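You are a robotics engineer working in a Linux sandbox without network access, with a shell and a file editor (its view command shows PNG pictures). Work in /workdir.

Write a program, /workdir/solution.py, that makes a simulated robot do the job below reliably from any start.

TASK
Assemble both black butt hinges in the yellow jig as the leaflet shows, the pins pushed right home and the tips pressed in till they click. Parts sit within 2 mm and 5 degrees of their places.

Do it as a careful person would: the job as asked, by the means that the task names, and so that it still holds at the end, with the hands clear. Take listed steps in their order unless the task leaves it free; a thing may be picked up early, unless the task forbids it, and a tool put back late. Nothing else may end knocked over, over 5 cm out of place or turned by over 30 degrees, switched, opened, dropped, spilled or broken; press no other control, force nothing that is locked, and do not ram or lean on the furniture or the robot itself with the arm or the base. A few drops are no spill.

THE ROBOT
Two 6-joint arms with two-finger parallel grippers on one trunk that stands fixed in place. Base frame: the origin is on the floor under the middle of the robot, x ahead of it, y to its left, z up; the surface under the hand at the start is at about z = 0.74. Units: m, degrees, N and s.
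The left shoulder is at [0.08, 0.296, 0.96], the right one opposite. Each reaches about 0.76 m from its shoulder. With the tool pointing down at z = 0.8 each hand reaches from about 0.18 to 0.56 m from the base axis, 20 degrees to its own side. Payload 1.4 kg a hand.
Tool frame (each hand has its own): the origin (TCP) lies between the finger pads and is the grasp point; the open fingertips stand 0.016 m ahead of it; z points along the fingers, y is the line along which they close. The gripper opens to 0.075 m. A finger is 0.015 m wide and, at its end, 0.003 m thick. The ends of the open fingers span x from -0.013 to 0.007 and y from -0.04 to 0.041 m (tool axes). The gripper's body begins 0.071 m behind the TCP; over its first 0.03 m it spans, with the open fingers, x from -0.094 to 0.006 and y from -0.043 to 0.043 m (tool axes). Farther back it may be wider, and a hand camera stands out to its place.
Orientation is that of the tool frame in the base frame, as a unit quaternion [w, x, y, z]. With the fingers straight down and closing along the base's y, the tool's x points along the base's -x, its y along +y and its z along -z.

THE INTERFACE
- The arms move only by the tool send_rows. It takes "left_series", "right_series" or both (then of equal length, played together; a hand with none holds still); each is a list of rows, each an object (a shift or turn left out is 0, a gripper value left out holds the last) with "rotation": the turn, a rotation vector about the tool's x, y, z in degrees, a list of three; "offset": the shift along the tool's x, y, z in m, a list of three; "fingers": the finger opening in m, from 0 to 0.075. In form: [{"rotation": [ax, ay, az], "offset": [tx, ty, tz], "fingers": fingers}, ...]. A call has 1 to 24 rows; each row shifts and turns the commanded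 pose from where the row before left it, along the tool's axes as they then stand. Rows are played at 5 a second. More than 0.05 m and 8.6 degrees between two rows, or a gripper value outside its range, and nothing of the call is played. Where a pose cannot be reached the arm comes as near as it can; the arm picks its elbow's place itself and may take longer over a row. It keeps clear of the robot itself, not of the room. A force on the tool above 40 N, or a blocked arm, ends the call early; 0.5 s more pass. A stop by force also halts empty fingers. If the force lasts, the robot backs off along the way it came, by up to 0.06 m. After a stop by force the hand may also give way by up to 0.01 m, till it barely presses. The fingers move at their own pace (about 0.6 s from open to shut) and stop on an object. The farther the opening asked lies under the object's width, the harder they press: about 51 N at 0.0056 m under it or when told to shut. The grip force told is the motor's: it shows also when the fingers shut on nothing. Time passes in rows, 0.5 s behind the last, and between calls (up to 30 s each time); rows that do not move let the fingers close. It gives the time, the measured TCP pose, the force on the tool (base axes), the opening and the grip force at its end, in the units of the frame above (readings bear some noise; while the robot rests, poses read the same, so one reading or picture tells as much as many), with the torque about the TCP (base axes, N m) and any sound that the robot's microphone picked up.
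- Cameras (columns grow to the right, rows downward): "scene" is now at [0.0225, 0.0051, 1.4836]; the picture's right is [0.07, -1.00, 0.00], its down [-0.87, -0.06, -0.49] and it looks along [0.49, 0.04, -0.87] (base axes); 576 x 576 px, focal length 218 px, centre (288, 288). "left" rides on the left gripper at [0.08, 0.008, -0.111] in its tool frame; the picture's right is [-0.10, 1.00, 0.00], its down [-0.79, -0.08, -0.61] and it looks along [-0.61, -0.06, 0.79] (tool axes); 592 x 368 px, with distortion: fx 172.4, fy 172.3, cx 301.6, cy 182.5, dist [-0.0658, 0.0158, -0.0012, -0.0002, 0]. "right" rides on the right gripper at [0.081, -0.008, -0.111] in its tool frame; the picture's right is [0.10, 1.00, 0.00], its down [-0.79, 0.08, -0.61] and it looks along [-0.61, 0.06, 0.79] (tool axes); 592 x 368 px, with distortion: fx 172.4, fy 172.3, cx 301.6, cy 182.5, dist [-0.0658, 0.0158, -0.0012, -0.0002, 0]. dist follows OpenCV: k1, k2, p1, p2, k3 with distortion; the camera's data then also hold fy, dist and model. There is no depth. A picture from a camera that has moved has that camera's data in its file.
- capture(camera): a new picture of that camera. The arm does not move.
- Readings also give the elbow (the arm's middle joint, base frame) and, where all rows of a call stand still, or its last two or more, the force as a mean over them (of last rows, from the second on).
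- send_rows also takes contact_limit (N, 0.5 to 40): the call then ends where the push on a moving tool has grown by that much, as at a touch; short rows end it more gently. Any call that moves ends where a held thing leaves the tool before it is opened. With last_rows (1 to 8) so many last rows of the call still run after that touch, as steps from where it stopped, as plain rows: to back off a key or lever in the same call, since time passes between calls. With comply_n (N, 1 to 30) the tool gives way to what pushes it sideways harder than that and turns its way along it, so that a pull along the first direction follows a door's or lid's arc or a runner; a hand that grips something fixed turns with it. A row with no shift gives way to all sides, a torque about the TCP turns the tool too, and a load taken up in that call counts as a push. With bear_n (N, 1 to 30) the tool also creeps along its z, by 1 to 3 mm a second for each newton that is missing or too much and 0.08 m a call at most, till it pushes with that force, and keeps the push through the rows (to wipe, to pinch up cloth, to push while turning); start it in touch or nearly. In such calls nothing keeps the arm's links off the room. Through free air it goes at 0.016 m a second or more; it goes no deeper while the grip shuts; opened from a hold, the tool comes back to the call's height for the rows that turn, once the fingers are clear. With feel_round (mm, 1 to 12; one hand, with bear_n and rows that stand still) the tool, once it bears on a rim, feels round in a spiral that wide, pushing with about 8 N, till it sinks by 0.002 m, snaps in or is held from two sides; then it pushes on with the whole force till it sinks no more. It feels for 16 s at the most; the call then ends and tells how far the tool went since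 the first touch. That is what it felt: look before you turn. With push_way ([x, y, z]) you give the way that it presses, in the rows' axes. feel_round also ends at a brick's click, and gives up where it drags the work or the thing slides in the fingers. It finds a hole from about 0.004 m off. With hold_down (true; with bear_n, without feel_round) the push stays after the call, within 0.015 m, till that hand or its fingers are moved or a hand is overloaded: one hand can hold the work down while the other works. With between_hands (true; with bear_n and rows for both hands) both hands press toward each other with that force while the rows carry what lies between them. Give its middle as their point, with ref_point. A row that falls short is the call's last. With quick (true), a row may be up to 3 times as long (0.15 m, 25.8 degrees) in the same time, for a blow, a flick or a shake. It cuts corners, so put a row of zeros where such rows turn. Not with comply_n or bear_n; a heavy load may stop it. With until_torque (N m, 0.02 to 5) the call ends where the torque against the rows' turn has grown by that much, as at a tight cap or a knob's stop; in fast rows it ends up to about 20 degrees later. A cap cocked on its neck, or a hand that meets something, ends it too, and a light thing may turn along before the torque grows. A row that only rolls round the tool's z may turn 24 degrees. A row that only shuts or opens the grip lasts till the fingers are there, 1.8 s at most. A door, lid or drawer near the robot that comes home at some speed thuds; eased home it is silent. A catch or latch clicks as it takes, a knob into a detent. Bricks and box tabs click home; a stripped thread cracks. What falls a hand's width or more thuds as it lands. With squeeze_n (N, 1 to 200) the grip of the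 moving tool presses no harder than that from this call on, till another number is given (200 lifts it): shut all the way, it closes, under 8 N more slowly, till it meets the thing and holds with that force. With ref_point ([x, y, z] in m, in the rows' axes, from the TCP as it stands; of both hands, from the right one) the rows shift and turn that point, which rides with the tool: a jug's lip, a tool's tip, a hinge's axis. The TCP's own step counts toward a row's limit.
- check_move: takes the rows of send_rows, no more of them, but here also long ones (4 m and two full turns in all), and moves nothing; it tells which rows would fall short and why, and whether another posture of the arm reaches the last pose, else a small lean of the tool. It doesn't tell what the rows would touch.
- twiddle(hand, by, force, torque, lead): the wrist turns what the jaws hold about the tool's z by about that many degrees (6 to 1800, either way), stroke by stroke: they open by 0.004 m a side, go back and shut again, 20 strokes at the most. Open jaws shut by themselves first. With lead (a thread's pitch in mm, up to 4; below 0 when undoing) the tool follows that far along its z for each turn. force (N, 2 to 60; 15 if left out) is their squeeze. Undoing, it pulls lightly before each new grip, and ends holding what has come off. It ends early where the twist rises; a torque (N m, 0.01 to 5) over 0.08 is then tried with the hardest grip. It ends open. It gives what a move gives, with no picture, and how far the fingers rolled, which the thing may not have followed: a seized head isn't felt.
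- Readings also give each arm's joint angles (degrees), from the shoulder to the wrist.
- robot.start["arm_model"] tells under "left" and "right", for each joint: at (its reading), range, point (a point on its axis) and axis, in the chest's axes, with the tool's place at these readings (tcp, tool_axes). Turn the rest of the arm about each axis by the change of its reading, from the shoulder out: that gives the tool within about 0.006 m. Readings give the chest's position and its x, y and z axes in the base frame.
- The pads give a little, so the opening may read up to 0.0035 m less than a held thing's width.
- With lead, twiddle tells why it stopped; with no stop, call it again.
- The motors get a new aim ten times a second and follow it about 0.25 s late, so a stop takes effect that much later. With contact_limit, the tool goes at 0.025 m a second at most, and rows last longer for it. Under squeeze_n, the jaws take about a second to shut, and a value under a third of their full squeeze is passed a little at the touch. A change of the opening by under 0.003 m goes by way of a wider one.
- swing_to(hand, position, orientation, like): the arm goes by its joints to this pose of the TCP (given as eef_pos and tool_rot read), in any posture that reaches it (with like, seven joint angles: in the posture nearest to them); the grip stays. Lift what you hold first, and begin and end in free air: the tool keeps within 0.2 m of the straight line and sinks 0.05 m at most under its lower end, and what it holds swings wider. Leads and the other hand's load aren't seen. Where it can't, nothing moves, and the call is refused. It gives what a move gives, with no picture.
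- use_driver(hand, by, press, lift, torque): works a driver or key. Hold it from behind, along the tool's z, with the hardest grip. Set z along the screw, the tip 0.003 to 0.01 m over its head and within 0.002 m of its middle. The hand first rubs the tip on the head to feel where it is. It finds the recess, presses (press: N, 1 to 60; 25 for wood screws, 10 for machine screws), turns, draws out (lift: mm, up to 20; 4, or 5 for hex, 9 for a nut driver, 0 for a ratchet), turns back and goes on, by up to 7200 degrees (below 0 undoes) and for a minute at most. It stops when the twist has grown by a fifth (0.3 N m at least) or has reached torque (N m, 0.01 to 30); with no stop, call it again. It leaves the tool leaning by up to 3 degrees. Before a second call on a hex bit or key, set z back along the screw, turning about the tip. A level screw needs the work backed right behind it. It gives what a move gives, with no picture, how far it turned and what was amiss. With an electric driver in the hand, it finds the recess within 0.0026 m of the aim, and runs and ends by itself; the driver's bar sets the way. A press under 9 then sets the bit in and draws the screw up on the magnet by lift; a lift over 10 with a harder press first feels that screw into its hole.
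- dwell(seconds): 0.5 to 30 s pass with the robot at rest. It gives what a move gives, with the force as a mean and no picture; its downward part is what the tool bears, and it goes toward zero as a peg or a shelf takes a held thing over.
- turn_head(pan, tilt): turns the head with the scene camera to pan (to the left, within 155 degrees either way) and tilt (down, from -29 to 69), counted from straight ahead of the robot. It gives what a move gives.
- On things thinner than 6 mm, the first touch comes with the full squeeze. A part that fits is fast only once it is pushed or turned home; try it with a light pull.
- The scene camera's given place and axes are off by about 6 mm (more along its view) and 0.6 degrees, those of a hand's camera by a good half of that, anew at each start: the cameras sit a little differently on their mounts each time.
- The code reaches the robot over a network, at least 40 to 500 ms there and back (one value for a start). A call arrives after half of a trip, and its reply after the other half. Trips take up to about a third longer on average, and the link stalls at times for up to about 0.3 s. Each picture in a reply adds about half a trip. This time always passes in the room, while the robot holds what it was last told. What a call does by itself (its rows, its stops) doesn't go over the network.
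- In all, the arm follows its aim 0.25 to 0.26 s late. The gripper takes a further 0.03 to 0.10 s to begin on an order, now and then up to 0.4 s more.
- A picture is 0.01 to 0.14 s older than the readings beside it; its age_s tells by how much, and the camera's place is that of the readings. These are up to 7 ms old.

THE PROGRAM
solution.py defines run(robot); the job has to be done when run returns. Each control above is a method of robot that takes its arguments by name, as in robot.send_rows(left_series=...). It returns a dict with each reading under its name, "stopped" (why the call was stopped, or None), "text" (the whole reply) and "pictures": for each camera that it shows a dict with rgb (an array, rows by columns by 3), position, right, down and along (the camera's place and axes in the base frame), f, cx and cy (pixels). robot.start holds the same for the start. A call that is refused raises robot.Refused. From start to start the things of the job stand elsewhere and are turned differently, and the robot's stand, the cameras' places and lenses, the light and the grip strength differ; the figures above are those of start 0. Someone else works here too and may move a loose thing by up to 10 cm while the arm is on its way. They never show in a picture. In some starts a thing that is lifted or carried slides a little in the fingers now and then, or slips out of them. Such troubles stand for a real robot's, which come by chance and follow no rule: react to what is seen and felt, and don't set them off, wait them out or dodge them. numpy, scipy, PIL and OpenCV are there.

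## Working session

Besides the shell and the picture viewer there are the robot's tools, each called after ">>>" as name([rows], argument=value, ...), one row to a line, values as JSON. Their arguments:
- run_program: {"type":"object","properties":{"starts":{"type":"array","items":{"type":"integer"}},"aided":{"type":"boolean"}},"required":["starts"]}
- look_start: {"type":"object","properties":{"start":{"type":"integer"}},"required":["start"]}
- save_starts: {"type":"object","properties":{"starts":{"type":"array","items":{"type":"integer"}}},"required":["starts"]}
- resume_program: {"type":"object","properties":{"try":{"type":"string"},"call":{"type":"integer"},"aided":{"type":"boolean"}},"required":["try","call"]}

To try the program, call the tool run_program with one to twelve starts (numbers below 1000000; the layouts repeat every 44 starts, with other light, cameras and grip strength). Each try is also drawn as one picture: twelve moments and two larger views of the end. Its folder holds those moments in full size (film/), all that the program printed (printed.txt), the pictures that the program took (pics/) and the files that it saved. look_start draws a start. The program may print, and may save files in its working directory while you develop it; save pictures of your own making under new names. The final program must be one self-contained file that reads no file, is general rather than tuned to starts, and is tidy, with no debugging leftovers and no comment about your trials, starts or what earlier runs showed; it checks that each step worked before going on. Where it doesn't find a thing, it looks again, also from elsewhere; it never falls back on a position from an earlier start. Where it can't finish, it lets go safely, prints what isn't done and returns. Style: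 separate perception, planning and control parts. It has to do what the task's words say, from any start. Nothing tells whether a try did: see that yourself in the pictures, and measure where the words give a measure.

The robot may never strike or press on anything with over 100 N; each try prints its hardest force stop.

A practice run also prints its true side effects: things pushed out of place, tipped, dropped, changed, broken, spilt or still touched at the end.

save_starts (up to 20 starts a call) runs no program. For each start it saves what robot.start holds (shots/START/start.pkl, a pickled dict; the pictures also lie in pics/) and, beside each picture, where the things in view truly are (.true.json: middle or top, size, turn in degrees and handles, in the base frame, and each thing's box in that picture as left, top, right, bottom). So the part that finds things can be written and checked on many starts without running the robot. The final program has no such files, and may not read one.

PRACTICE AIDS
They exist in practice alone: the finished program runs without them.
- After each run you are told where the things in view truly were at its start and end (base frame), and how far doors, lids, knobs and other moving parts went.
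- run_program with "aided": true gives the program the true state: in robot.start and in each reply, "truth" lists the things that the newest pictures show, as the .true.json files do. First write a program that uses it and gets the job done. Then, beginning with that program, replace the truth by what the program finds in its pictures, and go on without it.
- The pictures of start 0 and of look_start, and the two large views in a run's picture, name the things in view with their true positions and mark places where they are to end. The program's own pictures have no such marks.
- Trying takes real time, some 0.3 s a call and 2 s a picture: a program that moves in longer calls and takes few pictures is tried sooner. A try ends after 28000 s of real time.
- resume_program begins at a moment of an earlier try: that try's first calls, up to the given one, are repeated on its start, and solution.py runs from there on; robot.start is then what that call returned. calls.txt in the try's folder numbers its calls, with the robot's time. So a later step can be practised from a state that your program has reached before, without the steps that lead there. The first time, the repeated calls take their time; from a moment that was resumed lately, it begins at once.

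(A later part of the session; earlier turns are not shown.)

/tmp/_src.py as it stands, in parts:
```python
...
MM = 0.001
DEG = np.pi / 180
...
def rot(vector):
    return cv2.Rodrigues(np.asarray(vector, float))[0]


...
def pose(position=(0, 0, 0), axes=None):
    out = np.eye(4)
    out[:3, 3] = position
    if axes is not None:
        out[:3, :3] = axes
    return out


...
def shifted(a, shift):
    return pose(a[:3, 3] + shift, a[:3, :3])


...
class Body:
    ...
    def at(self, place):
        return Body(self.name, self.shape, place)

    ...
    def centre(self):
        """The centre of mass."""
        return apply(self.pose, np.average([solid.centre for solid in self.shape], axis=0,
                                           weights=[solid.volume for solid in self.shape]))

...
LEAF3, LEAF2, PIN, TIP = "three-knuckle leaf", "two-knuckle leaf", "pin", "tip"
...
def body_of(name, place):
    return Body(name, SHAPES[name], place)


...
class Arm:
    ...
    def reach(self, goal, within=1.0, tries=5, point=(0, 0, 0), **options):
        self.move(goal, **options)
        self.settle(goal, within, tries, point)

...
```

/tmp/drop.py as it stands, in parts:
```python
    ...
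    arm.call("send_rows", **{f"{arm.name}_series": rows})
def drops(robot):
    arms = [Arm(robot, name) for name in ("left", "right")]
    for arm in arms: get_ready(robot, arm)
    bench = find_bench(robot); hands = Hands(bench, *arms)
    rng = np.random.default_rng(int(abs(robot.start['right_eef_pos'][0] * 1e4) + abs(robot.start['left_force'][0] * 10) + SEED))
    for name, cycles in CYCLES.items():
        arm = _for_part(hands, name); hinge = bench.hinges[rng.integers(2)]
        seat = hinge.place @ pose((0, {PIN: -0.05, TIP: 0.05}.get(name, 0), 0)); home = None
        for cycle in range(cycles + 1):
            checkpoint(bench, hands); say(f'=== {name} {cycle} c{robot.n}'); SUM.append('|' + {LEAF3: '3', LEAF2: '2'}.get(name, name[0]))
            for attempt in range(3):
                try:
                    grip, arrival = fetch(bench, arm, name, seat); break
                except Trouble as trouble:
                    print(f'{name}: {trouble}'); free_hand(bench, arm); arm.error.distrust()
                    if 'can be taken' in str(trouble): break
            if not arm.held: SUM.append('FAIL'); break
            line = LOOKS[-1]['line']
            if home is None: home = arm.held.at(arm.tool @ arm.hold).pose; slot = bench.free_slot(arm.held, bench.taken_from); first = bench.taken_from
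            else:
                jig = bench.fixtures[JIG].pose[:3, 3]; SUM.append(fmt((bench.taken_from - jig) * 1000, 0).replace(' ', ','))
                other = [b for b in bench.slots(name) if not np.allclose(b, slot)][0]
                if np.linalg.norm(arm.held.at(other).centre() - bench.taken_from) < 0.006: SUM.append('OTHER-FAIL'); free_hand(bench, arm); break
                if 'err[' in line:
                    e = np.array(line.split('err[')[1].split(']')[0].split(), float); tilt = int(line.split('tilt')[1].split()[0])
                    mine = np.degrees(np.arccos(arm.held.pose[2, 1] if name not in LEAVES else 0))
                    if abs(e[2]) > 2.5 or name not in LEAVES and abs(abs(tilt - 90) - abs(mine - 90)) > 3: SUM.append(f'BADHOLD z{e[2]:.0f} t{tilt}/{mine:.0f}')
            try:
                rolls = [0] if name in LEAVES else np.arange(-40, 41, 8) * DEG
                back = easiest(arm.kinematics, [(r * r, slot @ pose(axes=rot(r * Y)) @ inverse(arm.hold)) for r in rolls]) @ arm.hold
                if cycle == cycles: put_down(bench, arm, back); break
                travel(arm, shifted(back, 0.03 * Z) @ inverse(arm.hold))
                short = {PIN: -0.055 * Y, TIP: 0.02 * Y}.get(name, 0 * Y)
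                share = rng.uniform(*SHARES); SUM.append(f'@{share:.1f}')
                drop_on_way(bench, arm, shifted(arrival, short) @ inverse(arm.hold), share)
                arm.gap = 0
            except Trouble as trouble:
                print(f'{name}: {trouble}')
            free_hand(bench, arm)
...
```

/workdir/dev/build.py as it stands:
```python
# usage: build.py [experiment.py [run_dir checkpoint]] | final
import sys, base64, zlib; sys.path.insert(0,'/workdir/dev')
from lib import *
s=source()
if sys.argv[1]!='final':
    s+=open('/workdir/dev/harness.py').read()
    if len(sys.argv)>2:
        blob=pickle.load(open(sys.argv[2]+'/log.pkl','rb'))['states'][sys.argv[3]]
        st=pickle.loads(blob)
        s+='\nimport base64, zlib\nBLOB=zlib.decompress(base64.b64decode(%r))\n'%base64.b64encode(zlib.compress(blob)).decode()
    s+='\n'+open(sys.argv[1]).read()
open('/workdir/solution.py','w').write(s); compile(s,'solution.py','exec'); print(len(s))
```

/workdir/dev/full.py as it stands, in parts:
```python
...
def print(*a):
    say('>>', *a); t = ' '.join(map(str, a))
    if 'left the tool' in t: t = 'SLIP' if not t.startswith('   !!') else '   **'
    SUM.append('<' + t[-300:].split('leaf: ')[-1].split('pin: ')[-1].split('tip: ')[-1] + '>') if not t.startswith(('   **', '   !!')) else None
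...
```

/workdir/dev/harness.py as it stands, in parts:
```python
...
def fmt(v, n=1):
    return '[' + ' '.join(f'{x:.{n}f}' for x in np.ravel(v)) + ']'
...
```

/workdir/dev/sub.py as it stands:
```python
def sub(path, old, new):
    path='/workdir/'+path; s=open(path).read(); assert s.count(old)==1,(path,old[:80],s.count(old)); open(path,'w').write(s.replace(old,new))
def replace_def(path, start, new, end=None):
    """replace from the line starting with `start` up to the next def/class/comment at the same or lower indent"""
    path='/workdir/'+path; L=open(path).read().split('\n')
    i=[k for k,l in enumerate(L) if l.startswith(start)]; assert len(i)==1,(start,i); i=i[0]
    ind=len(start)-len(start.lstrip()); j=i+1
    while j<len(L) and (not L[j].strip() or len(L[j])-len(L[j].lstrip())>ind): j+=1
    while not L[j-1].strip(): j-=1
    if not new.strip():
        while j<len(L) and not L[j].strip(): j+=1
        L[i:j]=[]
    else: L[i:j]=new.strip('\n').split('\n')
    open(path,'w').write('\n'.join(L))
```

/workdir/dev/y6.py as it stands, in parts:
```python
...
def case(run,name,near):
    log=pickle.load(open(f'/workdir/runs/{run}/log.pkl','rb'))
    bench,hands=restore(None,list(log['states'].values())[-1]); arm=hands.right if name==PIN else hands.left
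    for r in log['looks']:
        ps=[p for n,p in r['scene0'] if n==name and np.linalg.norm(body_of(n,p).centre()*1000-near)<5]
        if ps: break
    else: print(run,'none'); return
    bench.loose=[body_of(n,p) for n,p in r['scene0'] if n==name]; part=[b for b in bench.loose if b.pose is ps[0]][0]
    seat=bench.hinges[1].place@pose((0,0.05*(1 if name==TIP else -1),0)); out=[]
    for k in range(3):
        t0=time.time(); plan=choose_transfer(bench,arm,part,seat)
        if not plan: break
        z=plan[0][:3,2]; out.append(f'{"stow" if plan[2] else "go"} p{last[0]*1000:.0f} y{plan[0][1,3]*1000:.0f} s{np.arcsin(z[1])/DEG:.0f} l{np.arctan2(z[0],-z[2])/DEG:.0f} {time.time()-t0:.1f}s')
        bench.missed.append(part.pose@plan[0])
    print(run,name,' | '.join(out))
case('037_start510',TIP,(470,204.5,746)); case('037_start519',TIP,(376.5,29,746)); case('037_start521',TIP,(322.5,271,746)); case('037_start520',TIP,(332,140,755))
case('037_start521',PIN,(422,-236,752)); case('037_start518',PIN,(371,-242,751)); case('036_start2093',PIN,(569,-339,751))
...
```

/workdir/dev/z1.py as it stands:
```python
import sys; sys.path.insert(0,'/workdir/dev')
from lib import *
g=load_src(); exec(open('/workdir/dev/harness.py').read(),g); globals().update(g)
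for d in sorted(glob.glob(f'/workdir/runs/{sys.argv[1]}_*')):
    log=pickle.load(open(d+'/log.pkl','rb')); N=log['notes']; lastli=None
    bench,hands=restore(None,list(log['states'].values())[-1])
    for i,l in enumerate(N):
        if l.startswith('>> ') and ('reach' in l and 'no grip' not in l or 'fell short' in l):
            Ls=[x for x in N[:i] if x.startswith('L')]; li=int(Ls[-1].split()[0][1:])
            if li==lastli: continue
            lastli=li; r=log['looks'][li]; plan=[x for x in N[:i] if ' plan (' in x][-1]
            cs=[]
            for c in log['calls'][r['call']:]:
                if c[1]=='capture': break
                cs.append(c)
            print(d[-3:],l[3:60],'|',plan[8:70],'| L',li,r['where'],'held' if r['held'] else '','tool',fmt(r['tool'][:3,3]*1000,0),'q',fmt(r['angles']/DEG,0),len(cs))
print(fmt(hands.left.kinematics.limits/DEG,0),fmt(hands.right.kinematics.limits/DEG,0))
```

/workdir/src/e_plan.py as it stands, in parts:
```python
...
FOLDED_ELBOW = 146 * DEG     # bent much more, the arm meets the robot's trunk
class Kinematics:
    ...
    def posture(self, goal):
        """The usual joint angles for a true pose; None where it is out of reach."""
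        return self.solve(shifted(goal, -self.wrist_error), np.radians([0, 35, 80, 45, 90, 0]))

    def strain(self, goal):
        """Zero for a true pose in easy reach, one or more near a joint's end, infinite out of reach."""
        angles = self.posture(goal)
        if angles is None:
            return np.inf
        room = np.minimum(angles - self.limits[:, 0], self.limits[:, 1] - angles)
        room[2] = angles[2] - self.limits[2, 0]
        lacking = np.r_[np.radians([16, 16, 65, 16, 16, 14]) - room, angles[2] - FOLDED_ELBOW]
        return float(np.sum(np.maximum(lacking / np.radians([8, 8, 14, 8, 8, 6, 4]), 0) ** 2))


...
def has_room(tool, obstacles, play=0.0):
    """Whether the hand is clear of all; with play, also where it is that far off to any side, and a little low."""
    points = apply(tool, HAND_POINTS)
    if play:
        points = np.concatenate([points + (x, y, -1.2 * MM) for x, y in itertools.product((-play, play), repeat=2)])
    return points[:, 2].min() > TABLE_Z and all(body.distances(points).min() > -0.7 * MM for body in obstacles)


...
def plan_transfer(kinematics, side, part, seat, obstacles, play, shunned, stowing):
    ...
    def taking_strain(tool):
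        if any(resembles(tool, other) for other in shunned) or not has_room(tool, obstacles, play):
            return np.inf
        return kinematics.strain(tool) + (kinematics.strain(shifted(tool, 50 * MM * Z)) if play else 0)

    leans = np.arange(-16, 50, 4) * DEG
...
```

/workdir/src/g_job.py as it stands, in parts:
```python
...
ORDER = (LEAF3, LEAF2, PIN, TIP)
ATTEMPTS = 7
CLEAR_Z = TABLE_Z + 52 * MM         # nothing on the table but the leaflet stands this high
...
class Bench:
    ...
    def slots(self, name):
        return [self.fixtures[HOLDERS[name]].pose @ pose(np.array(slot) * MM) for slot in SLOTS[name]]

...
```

```bash
cd /workdir && python3 - <<'E'
import sys; sys.path.insert(0,'/workdir/dev')
from sub import *
sub('dev/drop_tail.py','''def drops(robot):
''','''_sightings = sightings; OTHER = []
def sightings(bench, arm, name):
    for part in _sightings(bench, arm, name):
        if not any(np.linalg.norm(part.at(o).centre() - part.centre()) < 0.012 for o in OTHER): yield part
def drops(robot):
''')
sub('dev/drop_tail.py','''first = bench.taken_from
''','''first = bench.taken_from; OTHER[:] = [b for b in bench.slots(name) if not np.allclose(b, slot)]
''')
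sub('dev/drop_tail.py','for attempt in range(3):','for attempt in range(5):')
sub('dev/drop_tail.py','''home = None
''','''home = None; OTHER.clear()
''')
E
(echo "CYCLES={PIN:9}; SEED=5; SHARES=(-0.1,0.55)"; cat dev/full.py; sed 's/share = rng.uniform(\*SHARES)/share = max(rng.uniform(*SHARES), 0)/' dev/drop_tail.py) > /tmp/drop.py && python3 dev/build.py /tmp/drop.py
```

```text
112359
```

>>> run_program(starts=[518,522,524,533,535,537,538,540,541,542,543,544], aided=true)

```text
start 518: the program ran to its end; ended at 519 s after 332 calls; force stops 0; side effects: none; picture: runs/042_start518/film.png
truly, at the start (base frame, m): three-knuckle leaf middle [0.447, 0.397, 0.764], turned 8.0 degrees; two-knuckle leaf middle [0.364, 0.397, 0.764], turned 179.0 degrees; button-head pin middle [0.381, -0.302, 0.764], turned 10.0 degrees; three-knuckle leaf middle [0.447, 0.263, 0.764], turned 8.0 degrees; two-knuckle leaf middle [0.364, 0.263, 0.764], turned 179.0 degrees; button-head pin middle [0.429, -0.302, 0.764], turned 10.0 degrees; button tip middle [0.265, 0.296, 0.763], turned 90.0 degrees; button tip middle [0.265, 0.24, 0.763], turned 90.0 degrees; leaflet middle [0.635, 0.031, 0.873], turned -100.0 degrees
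truly, at the end (base frame, m): three-knuckle leaf middle [0.447, 0.397, 0.764], turned 8.0 degrees; two-knuckle leaf middle [0.364, 0.397, 0.764], turned 179.0 degrees; button-head pin middle [0.233, -0.181, 0.745], turned 112.0 degrees; three-knuckle leaf middle [0.447, 0.263, 0.764], turned 8.0 degrees; two-knuckle leaf middle [0.364, 0.263, 0.764], turned 179.0 degrees; button-head pin middle [0.429, -0.303, 0.764], turned 180.0 degrees; button tip middle [0.265, 0.296, 0.763], turned 90.0 degrees; button tip middle [0.265, 0.24, 0.763], turned 90.0 degrees
|p @0.1 |p [-23,-303,22] @0.5 |p [-41,-218,5] @0.5 |p [-33,-240,11] @0.4 |p <something is in the right hand's way> <something is in the right hand's way> <something is in the right hand's way> [-35,-251,12] @0.3 |p none [-124,-270,5] @0.3 |p stow44 <SLIP> [-24,-349,22] @0.2 |p [1,-337,13] @0.0 |p [-30,-347,18] @0.0 |p <the pin is not where it was> stow29 <the pin is not where it was> stow44 <the right arm fell short of a pose> stow-7 <the right arm fell short of a pose> stow-7 <the right arm fell short of a pose> <letting go: the right arm fell short of a pose> FAIL calls=332

start 522: the program ran to its end; ended at 582 s after 361 calls; force stops 1, the hardest at 40 N; side effects: none; picture: runs/042_start522/film.png
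truly, at the start (base frame, m): three-knuckle leaf middle [0.597, 0.297, 0.764], turned 8.0 degrees; two-knuckle leaf middle [0.514, 0.297, 0.764], turned 179.0 degrees; button-head pin middle [0.531, -0.402, 0.764], turned 10.0 degrees; three-knuckle leaf middle [0.597, 0.163, 0.764], turned 8.0 degrees; two-knuckle leaf middle [0.514, 0.163, 0.764], turned 179.0 degrees; button-head pin middle [0.579, -0.402, 0.764], turned 10.0 degrees; button tip middle [0.415, 0.196, 0.763], turned 90.0 degrees; button tip middle [0.415, 0.14, 0.763], turned 90.0 degrees
truly, at the end (base frame, m): three-knuckle leaf middle [0.597, 0.297, 0.764], turned 8.0 degrees; two-knuckle leaf middle [0.514, 0.297, 0.764], turned 179.0 degrees; button-head pin middle [0.531, -0.403, 0.764], turned 180.0 degrees; three-knuckle leaf middle [0.597, 0.163, 0.764], turned 8.0 degrees; two-knuckle leaf middle [0.514, 0.163, 0.764], turned 179.0 degrees; button-head pin middle [0.579, -0.402, 0.764], turned 179.0 degrees; button tip middle [0.415, 0.196, 0.763], turned 90.0 degrees; button tip middle [0.415, 0.14, 0.763], turned 90.0 degrees; leaflet middle [0.777, -0.096, 0.873], turned -90.0 degrees
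|p @0.5 |p [10,-243,11] @0.3 |p [-6,-301,12] @0.1 |p stow-7 [-20,-348,24] @0.4 |p stow26 [-20,-347,24] @0.2 |p [-23,-310,13] <a pose is out of the right arm's reach> <putting back: a pose is out of the right arm's reach> 25! |p [-23,-309,13] <a pose is out of the right arm's reach> <putting back: a pose is out of the right arm's reach> 23! |p [-23,-307,13] <a pose is out of the right arm's reach> <putting back: a pose is out of the right arm's reach> 23! <letting go: the right arm stopped in row 1 (right hand): the force on the tool passed its limit at 40 N (the readings are from after the stop); the commanded pose is now the measured one> |p [-23,-307,13] <a pose is out of the right arm's reach> <putting back: a pose is out of the right arm's reach> 23! |p [-22,-306,13] calls=361

start 524: the program ran to its end; ended at 504 s after 354 calls; force stops 0; side effects: none; picture: runs/042_start524/film.png
truly, at the start (base frame, m): three-knuckle leaf middle [0.497, 0.247, 0.764], turned 8.0 degrees; two-knuckle leaf middle [0.414, 0.247, 0.764], turned 179.0 degrees; button-head pin middle [0.431, -0.452, 0.764], turned 10.0 degrees; three-knuckle leaf middle [0.497, 0.113, 0.764], turned 8.0 degrees; two-knuckle leaf middle [0.414, 0.113, 0.764], turned 179.0 degrees; button-head pin middle [0.479, -0.452, 0.764], turned 10.0 degrees; button tip middle [0.315, 0.146, 0.763], turned 90.0 degrees; button tip middle [0.315, 0.09, 0.763], turned 90.0 degrees; leaflet middle [0.679, -0.149, 0.873], turned -88.0 degrees
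truly, at the end (base frame, m): three-knuckle leaf middle [0.497, 0.247, 0.764], turned 8.0 degrees; two-knuckle leaf middle [0.414, 0.247, 0.764], turned 179.0 degrees; button-head pin middle [0.289, -0.396, 0.745], turned -19.0 degrees; three-knuckle leaf middle [0.497, 0.113, 0.764], turned 8.0 degrees; two-knuckle leaf middle [0.414, 0.113, 0.764], turned 179.0 degrees; button-head pin middle [0.479, -0.454, 0.764], turned 180.0 degrees; button tip middle [0.315, 0.146, 0.763], turned 90.0 degrees; button tip middle [0.315, 0.09, 0.763], turned 90.0 degrees
|p @0.0 |p [-23,-352,24] @0.0 |p play1 stow29 stow-2 [-22,-351,24] @0.0 |p [-23,-351,24] @0.1 |p none [-155,-315,5] <a place is out of the arm's reach> <putting back: a pose is out of the right arm's reach> |p [-161,-310,5] <a place is out of the arm's reach> <putting back: a pose is out of the right arm's reach> |p [-165,-304,5] <a place is out of the arm's reach> <putting back: a pose is out of the right arm's reach> |p [-168,-299,5] <a place is out of the arm's reach> <putting back: a pose is out of the right arm's reach> |p [-169,-296,5] <a place is out of the arm's reach> <putting back: a pose is out of the right arm's reach> |p [-169,-294,5] <a place is out of the arm's reach> <putting back: a pose is out of the right arm's reach> calls=354

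start 533: the program ran to its end; ended at 531 s after 301 calls; force stops 0; side effects: none; picture: runs/042_start533/film.png
truly, at the start (base frame, m): three-knuckle leaf middle [0.597, 0.397, 0.764], turned 8.0 degrees; two-knuckle leaf middle [0.514, 0.397, 0.764], turned 179.0 degrees; button-head pin middle [0.531, -0.302, 0.764], turned 10.0 degrees; three-knuckle leaf middle [0.597, 0.263, 0.764], turned 8.0 degrees; two-knuckle leaf middle [0.514, 0.263, 0.764], turned 179.0 degrees; button-head pin middle [0.579, -0.302, 0.764], turned 10.0 degrees; button tip middle [0.415, 0.296, 0.763], turned 90.0 degrees; button tip middle [0.415, 0.24, 0.763], turned 90.0 degrees
truly, at the end (base frame, m): three-knuckle leaf middle [0.597, 0.397, 0.764], turned 8.0 degrees; two-knuckle leaf middle [0.514, 0.397, 0.764], turned 179.0 degrees; button-head pin middle [0.531, -0.301, 0.764], turned 180.0 degrees; three-knuckle leaf middle [0.597, 0.263, 0.764], turned 8.0 degrees; two-knuckle leaf middle [0.514, 0.263, 0.764], turned 179.0 degrees; button-head pin middle [0.579, -0.302, 0.764], turned 10.0 degrees; button tip middle [0.415, 0.296, 0.763], turned 90.0 degrees; button tip middle [0.415, 0.24, 0.763], turned 90.0 degrees; leaflet middle [0.763, -0.099, 0.873], turned -101.0 degrees
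|p @0.5 |p [25,-222,5] @0.3 |p [1,-301,12] @0.0 |p [-18,-351,24] @0.3 |p [1,-305,12] @0.0 |p [-17,-349,24] BADHOLD z4 t80/90 @0.0 |p [-38,-348,10] @0.0 |p [-162,-90,5] @0.4 |p [3,-277,11] @0.2 |p stow29 [-18,-348,24] calls=301

start 535: the program ran to its end; ended at 482 s after 334 calls; force stops 0; side effects: none; picture: runs/042_start535/film.png
truly, at the start (base frame, m): three-knuckle leaf middle [0.597, 0.397, 0.764], turned 8.0 degrees; two-knuckle leaf middle [0.514, 0.397, 0.764], turned 179.0 degrees; button-head pin middle [0.531, -0.302, 0.764], turned 10.0 degrees; three-knuckle leaf middle [0.597, 0.263, 0.764], turned 8.0 degrees; two-knuckle leaf middle [0.514, 0.263, 0.764], turned 179.0 degrees; button-head pin middle [0.579, -0.302, 0.764], turned 10.0 degrees; button tip middle [0.415, 0.296, 0.763], turned 90.0 degrees; button tip middle [0.415, 0.24, 0.763], turned 90.0 degrees
truly, at the end (base frame, m): three-knuckle leaf middle [0.597, 0.397, 0.764], turned 8.0 degrees; two-knuckle leaf middle [0.514, 0.397, 0.764], turned 179.0 degrees; button-head pin middle [0.531, -0.301, 0.764], turned 0.0 degrees; three-knuckle leaf middle [0.597, 0.263, 0.764], turned 8.0 degrees; two-knuckle leaf middle [0.514, 0.263, 0.764], turned 179.0 degrees; button-head pin middle [0.579, -0.302, 0.764], turned 10.0 degrees; button tip middle [0.415, 0.24, 0.763], turned 90.0 degrees; leaflet middle [0.772, 0.003, 0.873], turned -92.0 degrees
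|p @0.0 |p [-27,-347,21] @0.1 |p [-21,-351,24] BADHOLD z5 t79/90 @0.0 |p [-80,-303,8] @0.4 |p <something is in the right hand's way> [-38,-249,12] BADHOLD z4 t82/96 @0.5 |p [-73,-195,5] @0.0 |p stow28 [-21,-348,24] @0.5 |p [-156,-168,5] @0.2 |p [-40,-240,11] @0.2 |p [-37,-308,13] calls=334

start 537: the program ran to its end; ended at 599 s after 473 calls; force stops 0; side effects: none; picture: runs/042_start537/film.png
truly, at the start (base frame, m): three-knuckle leaf middle [0.597, 0.447, 0.764], turned 8.0 degrees; two-knuckle leaf middle [0.514, 0.447, 0.764], turned 179.0 degrees; button-head pin middle [0.531, -0.252, 0.764], turned 10.0 degrees; three-knuckle leaf middle [0.597, 0.313, 0.764], turned 8.0 degrees; two-knuckle leaf middle [0.514, 0.313, 0.764], turned 179.0 degrees; button-head pin middle [0.579, -0.252, 0.764], turned 10.0 degrees; button tip middle [0.415, 0.346, 0.763], turned 90.0 degrees; button tip middle [0.415, 0.29, 0.763], turned 90.0 degrees
truly, at the end (base frame, m): three-knuckle leaf middle [0.597, 0.447, 0.764], turned 8.0 degrees; two-knuckle leaf middle [0.514, 0.447, 0.764], turned 179.0 degrees; button-head pin middle [0.531, -0.254, 0.764], turned 180.0 degrees; three-knuckle leaf middle [0.597, 0.313, 0.764], turned 8.0 degrees; two-knuckle leaf middle [0.514, 0.313, 0.764], turned 179.0 degrees; button-head pin middle [0.579, -0.25, 0.764], turned -180.0 degrees; button tip middle [0.415, 0.346, 0.763], turned 90.0 degrees; button tip middle [0.415, 0.29, 0.763], turned 90.0 degrees
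|p <SLIP> @0.2 |p [25,-306,13] @0.5 |p stow-5 [31,-346,24] @0.0 |p [18,-337,13] @0.0 |p [29,-341,21] @0.0 |p stow29 <SLIP> [31,-345,24] @0.2 |p [30,-296,23] @0.5 |p stow24 [31,-346,24] @0.5 |p [40,-226,8] BADHOLD z-3 t83/96 @0.0 |p stow-3 [31,-346,24] calls=473

start 538: the program ran to its end; ended at 168 s after 81 calls; force stops 0; side effects: none; picture: runs/042_start538/film.png
truly, at the start (base frame, m): three-knuckle leaf middle [0.547, 0.297, 0.764], turned 8.0 degrees; two-knuckle leaf middle [0.464, 0.297, 0.764], turned 179.0 degrees; button-head pin middle [0.481, -0.402, 0.764], turned 10.0 degrees; three-knuckle leaf middle [0.547, 0.163, 0.764], turned 8.0 degrees; two-knuckle leaf middle [0.464, 0.163, 0.764], turned 179.0 degrees; button-head pin middle [0.529, -0.402, 0.764], turned 10.0 degrees; button tip middle [0.365, 0.196, 0.763], turned 90.0 degrees; button tip middle [0.365, 0.14, 0.763], turned 90.0 degrees; leaflet middle [0.721, -0.016, 0.873], turned -88.0 degrees
truly, at the end (base frame, m): three-knuckle leaf middle [0.547, 0.297, 0.764], turned 8.0 degrees; two-knuckle leaf middle [0.464, 0.297, 0.764], turned 179.0 degrees; button-head pin middle [0.491, -0.393, 0.761], turned -173.0 degrees; three-knuckle leaf middle [0.547, 0.163, 0.764], turned 8.0 degrees; two-knuckle leaf middle [0.464, 0.163, 0.764], turned 179.0 degrees; button-head pin middle [0.529, -0.402, 0.764], turned 10.0 degrees; button tip middle [0.365, 0.196, 0.763], turned 90.0 degrees; button tip middle [0.365, 0.14, 0.763], turned 90.0 degrees
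|p @0.3 |p [-43,-260,11] @0.0 |p stow44 <a pose is out of the right arm's reach> stow44 <a pose is out of the right arm's reach> stow29 <a pose is out of the right arm's reach> stow44 <a pose is out of the right arm's reach> stow44 <a pose is out of the right arm's reach> FAIL calls=81

start 540: the program ran to its end; ended at 488 s after 299 calls; force stops 0; side effects: none; picture: runs/042_start540/film.png
truly, at the start (base frame, m): three-knuckle leaf middle [0.447, 0.297, 0.764], turned 8.0 degrees; two-knuckle leaf middle [0.364, 0.297, 0.764], turned 179.0 degrees; button-head pin middle [0.381, -0.402, 0.764], turned 10.0 degrees; three-knuckle leaf middle [0.435, 0.163, 0.764], turned 8.0 degrees; two-knuckle leaf middle [0.364, 0.163, 0.764], turned 179.0 degrees; button-head pin middle [0.429, -0.402, 0.764], turned 10.0 degrees; button tip middle [0.265, 0.196, 0.763], turned 90.0 degrees; button tip middle [0.265, 0.14, 0.763], turned 90.0 degrees; leaflet middle [0.66, -0.096, 0.873], turned -86.0 degrees
truly, at the end (base frame, m): three-knuckle leaf middle [0.447, 0.297, 0.764], turned 8.0 degrees; two-knuckle leaf middle [0.364, 0.297, 0.764], turned 179.0 degrees; button-head pin middle [0.33, -0.25, 0.745], turned -4.0 degrees; three-knuckle leaf middle [0.435, 0.163, 0.764], turned 8.0 degrees; two-knuckle leaf middle [0.364, 0.163, 0.764], turned 179.0 degrees; button-head pin middle [0.429, -0.402, 0.764], turned 10.0 degrees; button tip middle [0.265, 0.196, 0.763], turned 90.0 degrees; button tip middle [0.265, 0.14, 0.763], turned 90.0 degrees; leaflet middle [0.66, -0.096, 0.873], turned -86.0 degrees
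|p @0.5 |p [-48,-218,5] BADHOLD z4 t88/92 <a pose is out of the right arm's reach> <putting back: a pose is out of the right arm's reach> |p [-48,-214,5] BADHOLD z5 t88/92 <a pose is out of the right arm's reach> <putting back: a pose is out of the right arm's reach> |p [-46,-212,5] BADHOLD z4 t88/92 <a pose is out of the right arm's reach> <putting back: a pose is out of the right arm's reach> |p [-49,-210,5] <a pose is out of the right arm's reach> <putting back: a pose is out of the right arm's reach> |p [-51,-209,5] BADHOLD z3 t88/92 <a pose is out of the right arm's reach> <putting back: a pose is out of the right arm's reach> |p [-56,-206,5] <a pose is out of the right arm's reach> <putting back: a pose is out of the right arm's reach> |p [-60,-204,5] <a pose is out of the right arm's reach> <putting back: a pose is out of the right arm's reach> |p [-63,-200,5] <a pose is out of the right arm's reach> <putting back: a pose is out of the right arm's reach> |p [-70,-197,5] <a pose is out of the right arm's reach> <putting back: a pose is out of the right arm's reach> calls=299

start 541: the program ran to its end; ended at 595 s after 432 calls; force stops 0; side effects: none; picture: runs/042_start541/film.png
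truly, at the start (base frame, m): three-knuckle leaf middle [0.597, 0.347, 0.764], turned 8.0 degrees; two-knuckle leaf middle [0.514, 0.347, 0.764], turned 179.0 degrees; button-head pin middle [0.531, -0.352, 0.764], turned 10.0 degrees; three-knuckle leaf middle [0.597, 0.213, 0.764], turned 8.0 degrees; two-knuckle leaf middle [0.514, 0.213, 0.764], turned 179.0 degrees; button-head pin middle [0.579, -0.352, 0.764], turned 10.0 degrees; button tip middle [0.415, 0.246, 0.763], turned 90.0 degrees; button tip middle [0.415, 0.19, 0.763], turned 90.0 degrees
truly, at the end (base frame, m): three-knuckle leaf middle [0.597, 0.347, 0.764], turned 8.0 degrees; two-knuckle leaf middle [0.514, 0.347, 0.764], turned 179.0 degrees; button-head pin middle [0.531, -0.352, 0.764], turned 0.0 degrees; three-knuckle leaf middle [0.597, 0.213, 0.764], turned 8.0 degrees; two-knuckle leaf middle [0.514, 0.213, 0.764], turned 179.0 degrees; button-head pin middle [0.579, -0.353, 0.764], turned 179.0 degrees; button tip middle [0.415, 0.246, 0.763], turned 90.0 degrees; button tip middle [0.415, 0.19, 0.763], turned 90.0 degrees
|p <the pin is not where it was> @0.0 |p [-61,-341,12] @0.5 |p [6,-238,10] @0.0 |p stow-3 <the fingers did not close on the pin> [-215,-278,5] @0.3 |p [-1,-270,11] @0.1 |p stow46 stow29 <the pin is not where it was> [-30,-349,24] @0.3 |p [-4,-268,11] @0.2 |p stow29 [-30,-347,24] @0.0 |p stow-3 [-30,-347,24] @0.5 |p [19,-221,5] calls=432

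start 542: the program ran to its end; ended at 503 s after 322 calls; force stops 0; side effects: none; picture: runs/042_start542/film.png
truly, at the start (base frame, m): three-knuckle leaf middle [0.497, 0.297, 0.764], turned 8.0 degrees; two-knuckle leaf middle [0.414, 0.297, 0.764], turned 179.0 degrees; button-head pin middle [0.431, -0.402, 0.764], turned 10.0 degrees; three-knuckle leaf middle [0.497, 0.163, 0.764], turned 8.0 degrees; two-knuckle leaf middle [0.414, 0.163, 0.764], turned 179.0 degrees; button-head pin middle [0.479, -0.402, 0.764], turned 10.0 degrees; button tip middle [0.315, 0.196, 0.763], turned 90.0 degrees; button tip middle [0.315, 0.14, 0.763], turned 90.0 degrees; leaflet middle [0.691, -0.067, 0.873], turned -97.0 degrees
truly, at the end (base frame, m): three-knuckle leaf middle [0.497, 0.297, 0.764], turned 8.0 degrees; two-knuckle leaf middle [0.414, 0.297, 0.764], turned 179.0 degrees; button-head pin middle [0.45, -0.272, 0.745], turned -15.0 degrees; three-knuckle leaf middle [0.497, 0.163, 0.764], turned 8.0 degrees; two-knuckle leaf middle [0.414, 0.163, 0.764], turned 179.0 degrees; button-head pin middle [0.479, -0.402, 0.764], turned 10.0 degrees; button tip middle [0.315, 0.196, 0.763], turned 90.0 degrees; button tip middle [0.315, 0.14, 0.763], turned 90.0 degrees; leaflet middle [0.691, -0.067, 0.873], turned -97.0 degrees
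|p @0.3 |p [1,-283,11] @0.5 |p [17,-224,5] <a pose is out of the right arm's reach> <putting back: a pose is out of the right arm's reach> |p [17,-222,5] <a pose is out of the right arm's reach> <putting back: a pose is out of the right arm's reach> |p [16,-221,5] <a pose is out of the right arm's reach> <putting back: a pose is out of the right arm's reach> <SLIP> |p <SLIP> [7,-226,5] <a pose is out of the right arm's reach> <putting back: a pose is out of the right arm's reach> |p [5,-225,5] <a pose is out of the right arm's reach> <putting back: a pose is out of the right arm's reach> <SLIP> |p [10,-226,5] <a pose is out of the right arm's reach> <putting back: a pose is out of the right arm's reach> |p [5,-225,5] <a place is out of the arm's reach> <putting back: a pose is out of the right arm's reach> |p [4,-223,5] <a place is out of the arm's reach> <putting back: a pose is out of the right arm's reach> calls=322

start 543: the program ran to its end; ended at 440 s after 319 calls; force stops 0; side effects: none; picture: runs/042_start543/film.png
truly, at the start (base frame, m): three-knuckle leaf middle [0.497, 0.347, 0.764], turned 8.0 degrees; two-knuckle leaf middle [0.414, 0.347, 0.764], turned 179.0 degrees; button-head pin middle [0.431, -0.352, 0.764], turned 10.0 degrees; three-knuckle leaf middle [0.494, 0.213, 0.764], turned 9.0 degrees; two-knuckle leaf middle [0.414, 0.213, 0.764], turned 179.0 degrees; button-head pin middle [0.479, -0.352, 0.764], turned 10.0 degrees; button tip middle [0.315, 0.246, 0.763], turned 90.0 degrees; button tip middle [0.315, 0.19, 0.763], turned 90.0 degrees
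truly, at the end (base frame, m): three-knuckle leaf middle [0.497, 0.347, 0.764], turned 8.0 degrees; two-knuckle leaf middle [0.414, 0.347, 0.764], turned 179.0 degrees; button-head pin middle [0.431, -0.351, 0.764], turned 0.0 degrees; three-knuckle leaf middle [0.494, 0.213, 0.764], turned 9.0 degrees; two-knuckle leaf middle [0.414, 0.213, 0.764], turned 179.0 degrees; button-head pin middle [0.479, -0.352, 0.764], turned 9.0 degrees; button tip middle [0.315, 0.246, 0.763], turned 90.0 degrees; button tip middle [0.315, 0.19, 0.763], turned 90.0 degrees
|p @0.5 |p [-46,-211,5] @0.0 |p [-81,-333,5] @0.5 |p [-44,-215,5] @0.1 |p [-135,-70,5] @0.2 |p none [-140,-277,5] @0.2 |p stow29 [-24,-351,24] @0.2 |p [-103,-277,5] @0.4 |p stow29 [-24,-350,24] @0.0 |p [-99,-325,5] calls=319

start 544: the program ran to its end; ended at 212 s after 117 calls; force stops 0; side effects: butt pin on the floor; picture: runs/042_start544/film.png
truly, at the start (base frame, m): three-knuckle leaf middle [0.547, 0.347, 0.764], turned 8.0 degrees; two-knuckle leaf middle [0.467, 0.348, 0.764], turned 176.0 degrees; button-head pin middle [0.481, -0.352, 0.764], turned 10.0 degrees; three-knuckle leaf middle [0.547, 0.213, 0.764], turned 8.0 degrees; two-knuckle leaf middle [0.464, 0.213, 0.764], turned 179.0 degrees; button-head pin middle [0.529, -0.352, 0.764], turned 10.0 degrees; button tip middle [0.365, 0.246, 0.763], turned 90.0 degrees; button tip middle [0.365, 0.19, 0.763], turned 90.0 degrees
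truly, at the end (base frame, m): three-knuckle leaf middle [0.547, 0.347, 0.764], turned 8.0 degrees; two-knuckle leaf middle [0.467, 0.348, 0.764], turned 176.0 degrees; button-head pin middle [0.242, -0.3, 0.005], turned -50.0 degrees; three-knuckle leaf middle [0.547, 0.213, 0.764], turned 8.0 degrees; two-knuckle leaf middle [0.464, 0.213, 0.764], turned 179.0 degrees; button-head pin middle [0.529, -0.352, 0.764], turned 10.0 degrees; button tip middle [0.365, 0.246, 0.763], turned 90.0 degrees; button tip middle [0.365, 0.19, 0.763], turned 90.0 degrees
|p @0.3 |p [5,-270,11] @0.1 |p [-23,-349,21] @0.0 |p none none none none none none none none none <no pin can be taken> FAIL calls=117
```

```bash
cd /workdir && python3 dev/z1.py 042 2>&1 | awk '!s[$1 $3 $4 $10 $12]++' | cut -c1-200 | head -24; grep -n "see \|plan \|>>" runs/042_start538/notes.txt | tail -12 | cut -c1-190
```

```text
518 pin: the right arm fell short of a pose | (s10 l0>0) -1 grip [0.0 44.2 13.8] strain 0.0 0.0 0.7s | L 90 take  tool [240 -177 780] q [32 12 143 19 92 13] 6
518 pin: the right arm fell short of a pose | (s5 l12>-0) -1 grip [-2.9 -7.0 13.6] strain 0.2 0.0 1.2s | L 92 survey  tool [225 -99 867] q [49 12 118 51 91 17] 4
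522 pin: a pose is out of the right arm's reach | (s30 l16>20) -1 grip [-2.2 -13.1 7.5] strain 0.0 0.0 1.3s | L 48 take held tool [513 -404 811] q [-14 36 101 23 73 -71] 18
524 pin: a place is out of the arm's reach | (s20 l-4>-0) -1 grip [0.9 -10.5 12.5] strain 0.0 0.0 0.9s | L 44 take held tool [269 -459 807] q [-40 16 127 41 75 -102] 15
524 pin: a place is out of the arm's reach | (s25 l-4>0) -1 grip [0.9 -11.0 12.5] strain 0.0 0.0 1.0s | L 50 take held tool [262 -454 807] q [-43 16 127 42 70 -103] 17
524 pin: a place is out of the arm's reach | (s30 l-4>0) -1 grip [0.9 -11.7 12.3] strain 0.0 0.0 0.9s | L 68 take held tool [254 -441 808] q [-46 14 130 42 66 -104] 15
538 pin: a pose is out of the right arm's reach | (s0 l48>-0) -1 grip [-9.7 44.4 8.7] strain 1.9 0.0 8.4s | L 12 survey  tool [435 -404 868] q [-14 34 86 54 89 -6] 4
540 pin: a pose is out of the right arm's reach | (s30 l0>0) -1 grip [0.0 -11.7 12.3] strain 0.0 0.0 0.5s | L 10 take held tool [351 -325 809] q [-10 18 126 38 63 -103] 15
542 pin: a pose is out of the right arm's reach | (s30 l0>0) -1 grip [0.0 -11.7 12.3] strain 0.0 0.0 0.4s | L 16 take held tool [472 -326 808] q [-8 42 86 58 62 -102] 17
542 pin: a place is out of the arm's reach | (s30 l0>0) -1 grip [0.0 -11.7 12.3] strain 0.0 0.0 0.8s | L 57 take held tool [457 -326 809] q [-9 38 93 53 62 -97] 17
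[-148 173 -88 118 2 175 -88 88 2 178 -118 118] [-148 173 -88 118 2 175 -88 88 2 178 -118 118]
40:   plan (s0 l-8>0) -1 grip [1.8 29.4 12.9] strain 5.0 0.0 7.4s
41:>> pin: a pose is out of the right arm's reach
44:   see pin [495.9 -419.1 757.8] yaw 17.5 tilt 7.2 False  TRUE[-9 -323 21] err[-0.1 -0.4 -1.0] tilt98 z[0.745, 0.777] 3.4s
45:   see pin [527.9 -431.0 764.3] yaw -0.6 tilt 0.0 True  TRUE[29 -332 24] err[-0.7 -1.9 0.3] tilt90 z[0.758, 0.771] 3.4s
46:   no plan -1 0.003 False 2.2s
47:   plan (s0 l-12>0) -1 grip [2.7 44.4 12.7] strain 3.7 0.0 6.9s
48:>> pin: a pose is out of the right arm's reach
51:   see pin [495.9 -418.8 757.9] yaw 17.2 tilt 6.9 False  TRUE[-9 -323 21] err[-0.1 -0.0 -1.0] tilt98 z[0.745, 0.777] 3.1s
52:   see pin [527.7 -430.4 764.3] yaw -0.9 tilt 0.0 True  TRUE[29 -332 24] err[-0.8 -1.3 0.3] tilt90 z[0.758, 0.771] 3.1s
53:   no plan -1 0.003 False 2.5s
54:   plan (s0 l0>0) -1 grip [0.0 44.4 13.0] strain 4.2 0.0 6.1s
55:>> pin: a pose is out of the right arm's reach
```

```bash
cd /workdir && python3 dev/y7.py 042 | cut -c1-260; grep -n "see .*False\|plan (\|>>\|take" runs/042_start518/notes.txt | tail -22 | cut -c1-230
```

```text
518 pin: something is in the right hand's | pin [370.2 -218.4 751.7] yaw -1.4 tilt 8.4 False  TRUE[ (s30 l4>0) -1 grip [-0.5 -13.1 7.8] strain
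    L26 err[-1.1 -1.7 -0.8] F [12, 5, 2, 1, 0, 0, 0] [-3 -3 12] table 19.5 pin rack 2.9 at [-25 44 24] hand[6 -11 13] pin 4.1 at [-9 -14 4] hand[4 11 16]
535 pin: something is in the right hand's | pin [505.9 -225.7 751.5] yaw -0.5 tilt 6.9 False  TRUE[ (s30 l8>4) -1 grip [-1.1 -13.1 7.7] strain
    L25 err[-0.3 0.1 -0.9]  F [10, 13, 4, 1, 1, 0, 1, 1, 1] [-5 -4 12] table 21.8 pin rack 4.4 at [-30 42 26] hand[6 -11 16]
541 pin: the fingers did not close on the | pin [353.2 -284.4 745.5] yaw 116.3 tilt 2.7 False  TRUE (s30 l0>0) -1 grip [0.0 -3.3 12.3] strain 
    L27 err[-10.4 0.7 0.7]  F [6, 5, 9, 10, 11, 13, 0, 1, 1] [-6 -3 12] table 1.2 pin 4.6 at [11 -13 1] hand[-2 11 16]
132:L75 c273 take r surprise[-0.2 -0.8 -0.2 0.1 -0.1 -0.3] sup 0.88/105 0.38/26 slid[0.0 -0.0 0.0 -0.0 -0.0 0.1] TRUE[-26 -327 63] err[-0.2 -1.7 -1.3] tilt97 z[0.787, 0.818] 0.5s
142:   see pin [218.6 -186.5 745.5] yaw -66.8 tilt 2.8 False  TRUE[-167 -211 5] err[-2.0 -1.9 -0.4] tilt88 z[0.734, 0.756] 2.9s
145:   see pin [220.4 -186.2 745.6] yaw -66.8 tilt 2.3 False  TRUE[-167 -211 5] err[-0.2 -1.6 -0.1] tilt88 z[0.734, 0.756] 2.7s
146:   plan (s0 l0>0) -1 grip [0.0 -8.7 11.5] strain 0.2 0.0 0.5s
147:L83 c294 take r surprise[1.6 -0.2 -0.2 -0.8 -0.1 -0.4] sup 0.30/55 0.17/54 moved[0.5 -1.1 0.1 -0.2 0.3 -0.6] TRUE[-167 -211 5] err[0.5 -3.0 -0.3] tilt88 z[0.734, 0.756] 0.9s
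148:>> pin: the pin is not where it was
151:   see pin [220.3 -186.1 745.4] yaw -66.7 tilt 2.4 False  TRUE[-167 -211 5] err[-0.3 -1.5 -0.4] tilt88 z[0.734, 0.756] 3.6s
153:   plan (s10 l0>0) -1 grip [0.0 29.2 13.8] strain 0.3 0.0 0.8s
154:L86 c302 take r surprise[-0.6 1.5 -0.4 0.1 -0.4 0.3] sup 0.62/135 0.16/64 moved[0.6 0.7 -0.0 -0.0 0.0 0.2] TRUE[-167 -211 5] err[0.2 -0.7 -0.4] tilt88 z[0.734, 0.756] 0.5s
155:>> pin: the pin is not where it was
158:   see pin [220.2 -185.9 745.4] yaw -66.6 tilt 2.6 False  TRUE[-167 -211 5] err[-0.4 -1.3 -0.4] tilt88 z[0.734, 0.756] 2.5s
160:   plan (s10 l0>0) -1 grip [0.0 44.2 13.8] strain 0.0 0.0 0.7s
161:L89 c310 take r surprise[-0.6 1.1 -0.1 -0.0 -0.1 0.3] sup 0.70/148 0.78/71 moved[0.1 0.8 -0.2 0.1 -0.3 -0.1] TRUE[-167 -211 5] err[-0.3 -0.5 -0.3] tilt88 z[0.734, 0.756] 0.4s
162:L90 c313 take r surprise[0.0 0.1 1.0 -0.1 -0.1 -0.1] sup 0.62/138 0.44/78 moved[0.2 0.2 -0.1 0.1 -0.2 -0.3] TRUE[-167 -211 5] err[0.0 -0.5 -0.3] tilt88 z[0.734, 0.756] 0.4s
163:>> pin: the right arm fell short of a pose
166:   see pin [220.1 -186.0 745.5] yaw -66.7 tilt 2.6 False  TRUE[-167 -211 5] err[-0.5 -1.4 -0.3] tilt88 z[0.734, 0.756] 2.6s
168:   plan (s5 l12>-0) -1 grip [-2.9 -7.0 13.6] strain 0.2 0.0 1.2s
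169:>> pin: the right arm fell short of a pose
172:   see pin [220.3 -186.4 745.4] yaw -66.6 tilt 2.5 False  TRUE[-167 -211 5] err[-0.3 -1.7 -0.3] tilt88 z[0.734, 0.756] 2.6s
174:   plan (s5 l-12>0) -1 grip [2.9 -7.0 13.6] strain 3.0 0.0 0.6s
175:>> pin: the right arm fell short of a pose
176:>> letting go: the right arm fell short of a pose
```

```bash
cd /workdir && cat > /tmp/e4.py <<'E'
import sys; sys.path.insert(0,'/workdir/dev')
from sub import *
replace_def('src/e_plan.py','    def strain(','''
    def strain(self, goal, spare=0):
        """Zero for a true pose in easy reach, one or more near a joint's end, infinite out of reach.

        With spare, the wrist's joints are to keep that many more degrees from their ends.
        """
        angles = self.posture(goal)
        if angles is None:
            return np.inf
        room = np.minimum(angles - self.limits[:, 0], self.limits[:, 1] - angles)
        room[2] = angles[2] - self.limits[2, 0]
        room[3:] -= spare * DEG
        lacking = np.r_[np.radians([16, 16, 65, 16, 16, 14]) - room, angles[2] - FOLDED_ELBOW + spare * DEG]
        return float(np.sum(np.maximum(lacking / np.radians([8, 8, 14, 8, 8, 6, 4]), 0) ** 2))
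''')
sub('src/e_plan.py','''        return kinematics.strain(tool) + (kinematics.strain(shifted(tool, 50 * MM * Z)) if play else 0)
''','''        if play:
            return sum(kinematics.strain(shifted(tool, height * Z), spare=10) for height in (0, 50 * MM))
        return kinematics.strain(tool)
''')
sub('src/e_plan.py',"With spare, the wrist's joints are to keep that many more degrees from their ends.","With spare, the wrist and the folded elbow are to keep that many more degrees from their ends.")
sub('src/g_job.py','ATTEMPTS = 7','ATTEMPTS = 10')
E
python3 /tmp/e4.py && python3 - <<'E'
s=open('/workdir/dev/y6.py').read()
s=s[:s.index("case('037_start510'")]+"""case('042_start538',PIN,(495.9,-419,757.8)); case('042_start518',PIN,(220.3,-186.1,745.4)); case('042_start518',PIN,(370.2,-218.4,751.7)); case('036_start2093',PIN,(569,-339,751))
case('038_start522',PIN,(569,-316.7,750.9)); case('037_start521',TIP,(322.5,271,746)); case('038_start518',TIP,(320.7,221,746.4))
"""
s=s.replace("{time.time()-t0:.1f}s')","q{fmt(arm.kinematics.posture(part.pose@plan[0])[2:]/DEG,0)} {time.time()-t0:.0f}s')")
open('/workdir/dev/y6.py','w').write(s)
E
python3 dev/y6.py
```

```text
042_start538 none
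042_start518 pin go p3 y-9 s0 l0 q[145 20 90 10] 1s | stow p3 y29 s0 l0 q[136 23 90 9] 2s | stow p3 y44 s5 l0 q[138 19 90 9] 2s
042_start518 pin go p3 y-13 s30 l4 q[128 20 69 -83] 2s | go p3 y-12 s15 l4 q[125 22 85 -75] 1s | go p3 y-11 s25 l-4 q[118 33 73 -79] 4s
036_start2093 pin stow p3 y44 s10 l8 q[70 44 87 -85] 8s | stow p3 y44 s0 l0 q[45 65 96 -81] 6s | stow p3 y60 s10 l8 q[69 45 87 -83] 6s
038_start522 pin stow p3 y26 s20 l12 q[74 39 76 -93] 6s | stow p3 y28 s5 l12 q[74 37 93 -87] 6s | stow p3 y25 s30 l4 q[53 59 67 -96] 6s
037_start521 tip stow p0 y7 s0 l16 q[155 -3 94 -75] 3s | stow p0 y5 s-10 l8 q[149 10 81 -82] 3s | stow p0 y7 s10 l16 q[157 -2 100 90] 3s
038_start518 tip stow p3 y2 s0 l12 q[144 7 95 -64] 1s | stow p0 y7 s-10 l16 q[152 -4 86 -70] 3s | stow p0 y2 s0 l24 q[155 -12 102 -61] 3s
```

```bash
cd /workdir && python3 - <<'E'
import sys; sys.path.insert(0,'/workdir/dev')
from sub import *
sub('src/e_plan.py'," - FOLDED_ELBOW + spare * DEG]"," - FOLDED_ELBOW]")
sub('src/e_plan.py',"With spare, the wrist and the folded elbow are to keep","With spare, the wrist's joints are to keep")
sub('dev/y6.py',"    else: print(run,'none'); return\n","""    else:
        b=body_of(name,pose(axes=rot(17.3*DEG*Z)@rot(-7.1*DEG*X))); b.pose=shifted(b.pose,np.array(near)*MM-b.centre()); ps=[b.pose]; r=dict(scene0=[(name,b.pose),(name,bench.slots(name)[1])])
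""")
E
python3 dev/y6.py
```

```text
042_start538 pin stow p3 y60 s0 l-8 q[87 49 99 -107] 17s | stow p3 y-4 s-25 l12 q[109 5 111 55] 22s | stow p3 y-3 s-35 l20 q[123 -17 116 56] 19s
042_start518 pin go p3 y-9 s0 l0 q[145 20 90 10] 1s | stow p3 y29 s10 l0 q[146 12 91 10] 1s | stow p3 y44 s10 l0 q[143 13 91 9] 1s
042_start518 pin go p3 y-13 s30 l4 q[128 20 69 -83] 2s | go p3 y-12 s15 l4 q[125 22 85 -75] 2s | go p3 y-11 s25 l-4 q[118 33 73 -79] 4s
036_start2093 pin stow p3 y44 s10 l8 q[70 44 87 -85] 7s | stow p3 y44 s0 l0 q[45 65 96 -81] 7s | stow p3 y60 s10 l8 q[69 45 87 -83] 10s
038_start522 pin stow p3 y26 s20 l12 q[74 39 76 -93] 8s | stow p3 y28 s5 l12 q[74 37 93 -87] 8s | stow p3 y25 s30 l4 q[53 59 67 -96] 7s
037_start521 tip stow p3 y2 s0 l12 q[151 4 93 -74] 1s | stow p3 y5 s-10 l16 q[157 -3 82 -82] 1s | stow p3 y9 s10 l12 q[153 5 100 89] 1s
038_start518 tip stow p3 y5 s-10 l12 q[148 3 85 -70] 1s | stow p3 y2 s0 l16 q[148 1 97 -63] 1s | stow p3 y11 s5 l12 q[150 5 97 98] 2s
```

```bash
cd /workdir && python3 dev/build.py final && awk 'length>120{print FILENAME":"FNR": "$0}' src/*.py; python3 - <<'E'
import ast,re,collections
s=open('/workdir/solution.py').read(); t=ast.parse(s)
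names=collections.Counter(re.findall(r'[A-Za-z_]\w*',s))
for n in ast.walk(t):
    if isinstance(n,(ast.FunctionDef,ast.ClassDef)) and names[n.name]<2: print('unused def',n.name)
    if isinstance(n,ast.Name) and isinstance(n.ctx,ast.Store) and names[n.id]<2: print('unused name',n.id,n.lineno)
    if isinstance(n,ast.Attribute) and isinstance(n.ctx,ast.Store) and names[n.attr]<2: print('unused attr',n.attr)
    if isinstance(n,ast.FunctionDef):
        used={x.id for x in ast.walk(n) if isinstance(x,ast.Name) and isinstance(x.ctx,ast.Load)}
        for a in n.args.args:
            if a.arg not in used and a.arg!='self': print('unused arg',n.name,a.arg)
print(re.findall(r'(?i)\b(truth|trial|debug|open\(|pickle|start \d)',s))
E
```

```text
97491
src/b_shapes.py:206: SCREW_HOLES = {name: np.array([(inner, 13.1, -4.3), (inner, -13.1, -4.3), (outer, 39.1, -4.3), (outer, -39.1, -4.3)]) * MM
src/d_fit.py:108:                     weighted = outline.weighted(rows, outline.weight * outline.clear / ((0.3 * reach) ** 2 + misses ** 2))
src/d_fit.py:157:     hidden = cast(picture.pose[:3, 3], unit(rims - picture.pose[:3, 3]), [Body("hand", hand.shape[4:], hand.pose)])[1] == HIDDEN
src/d_fit.py:225:             best = np.argmax(np.minimum(contrast, 0.3 + 0.05 * contrast) * np.exp(-0.5 * (offsets / reach) ** 2), axis=1)
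src/e_plan.py:273:     tool = easiest(kinematics, (((lean / (45 * DEG)) ** 2 + ((slant - 32 * DEG) / (15 * DEG)) ** 2, against(lean, slant))
src/f_control.py:77:         self.call("swing_to", hand=self.name, position=goal[:3, 3].tolist(), orientation=[float(v) for v in (w, x, y, z)])
src/f_control.py:153:         """Raises the push step by step till a force or a click, and takes it back; False where nothing held against it."""
src/g_job.py:103:             agreement = view.register([body for body in self.fixtures.values() if body is anchor or wide and body in scene])
src/g_job.py:150:     """The pose lifted, where needed, till the fingers, opened to at least that gap, and their load clear all on the table."""
src/g_job.py:519:             travel(self.busy, viewpoint(self.busy.kinematics, self.busy.side, rack.pose[:3, 3], 0.26, wide=True), fingers=OPEN)
src/g_job.py:550:     """Does the checks of the heads again, since later steps may have jarred them; the pins, which sit looser, come last."""
src/g_job.py:586:     undone = [f"{name} of the {hinge.label} hinge" for hinge in bench.hinges for name in ORDER if name not in hinge.checked]
unused def heading
unused arg lay_leaf grip
unused arg insert_tip grip
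['trial', 'trial', 'trial', 'trial', 'trial', 'trial', 'trial', 'trial', 'trial', 'trial']
```

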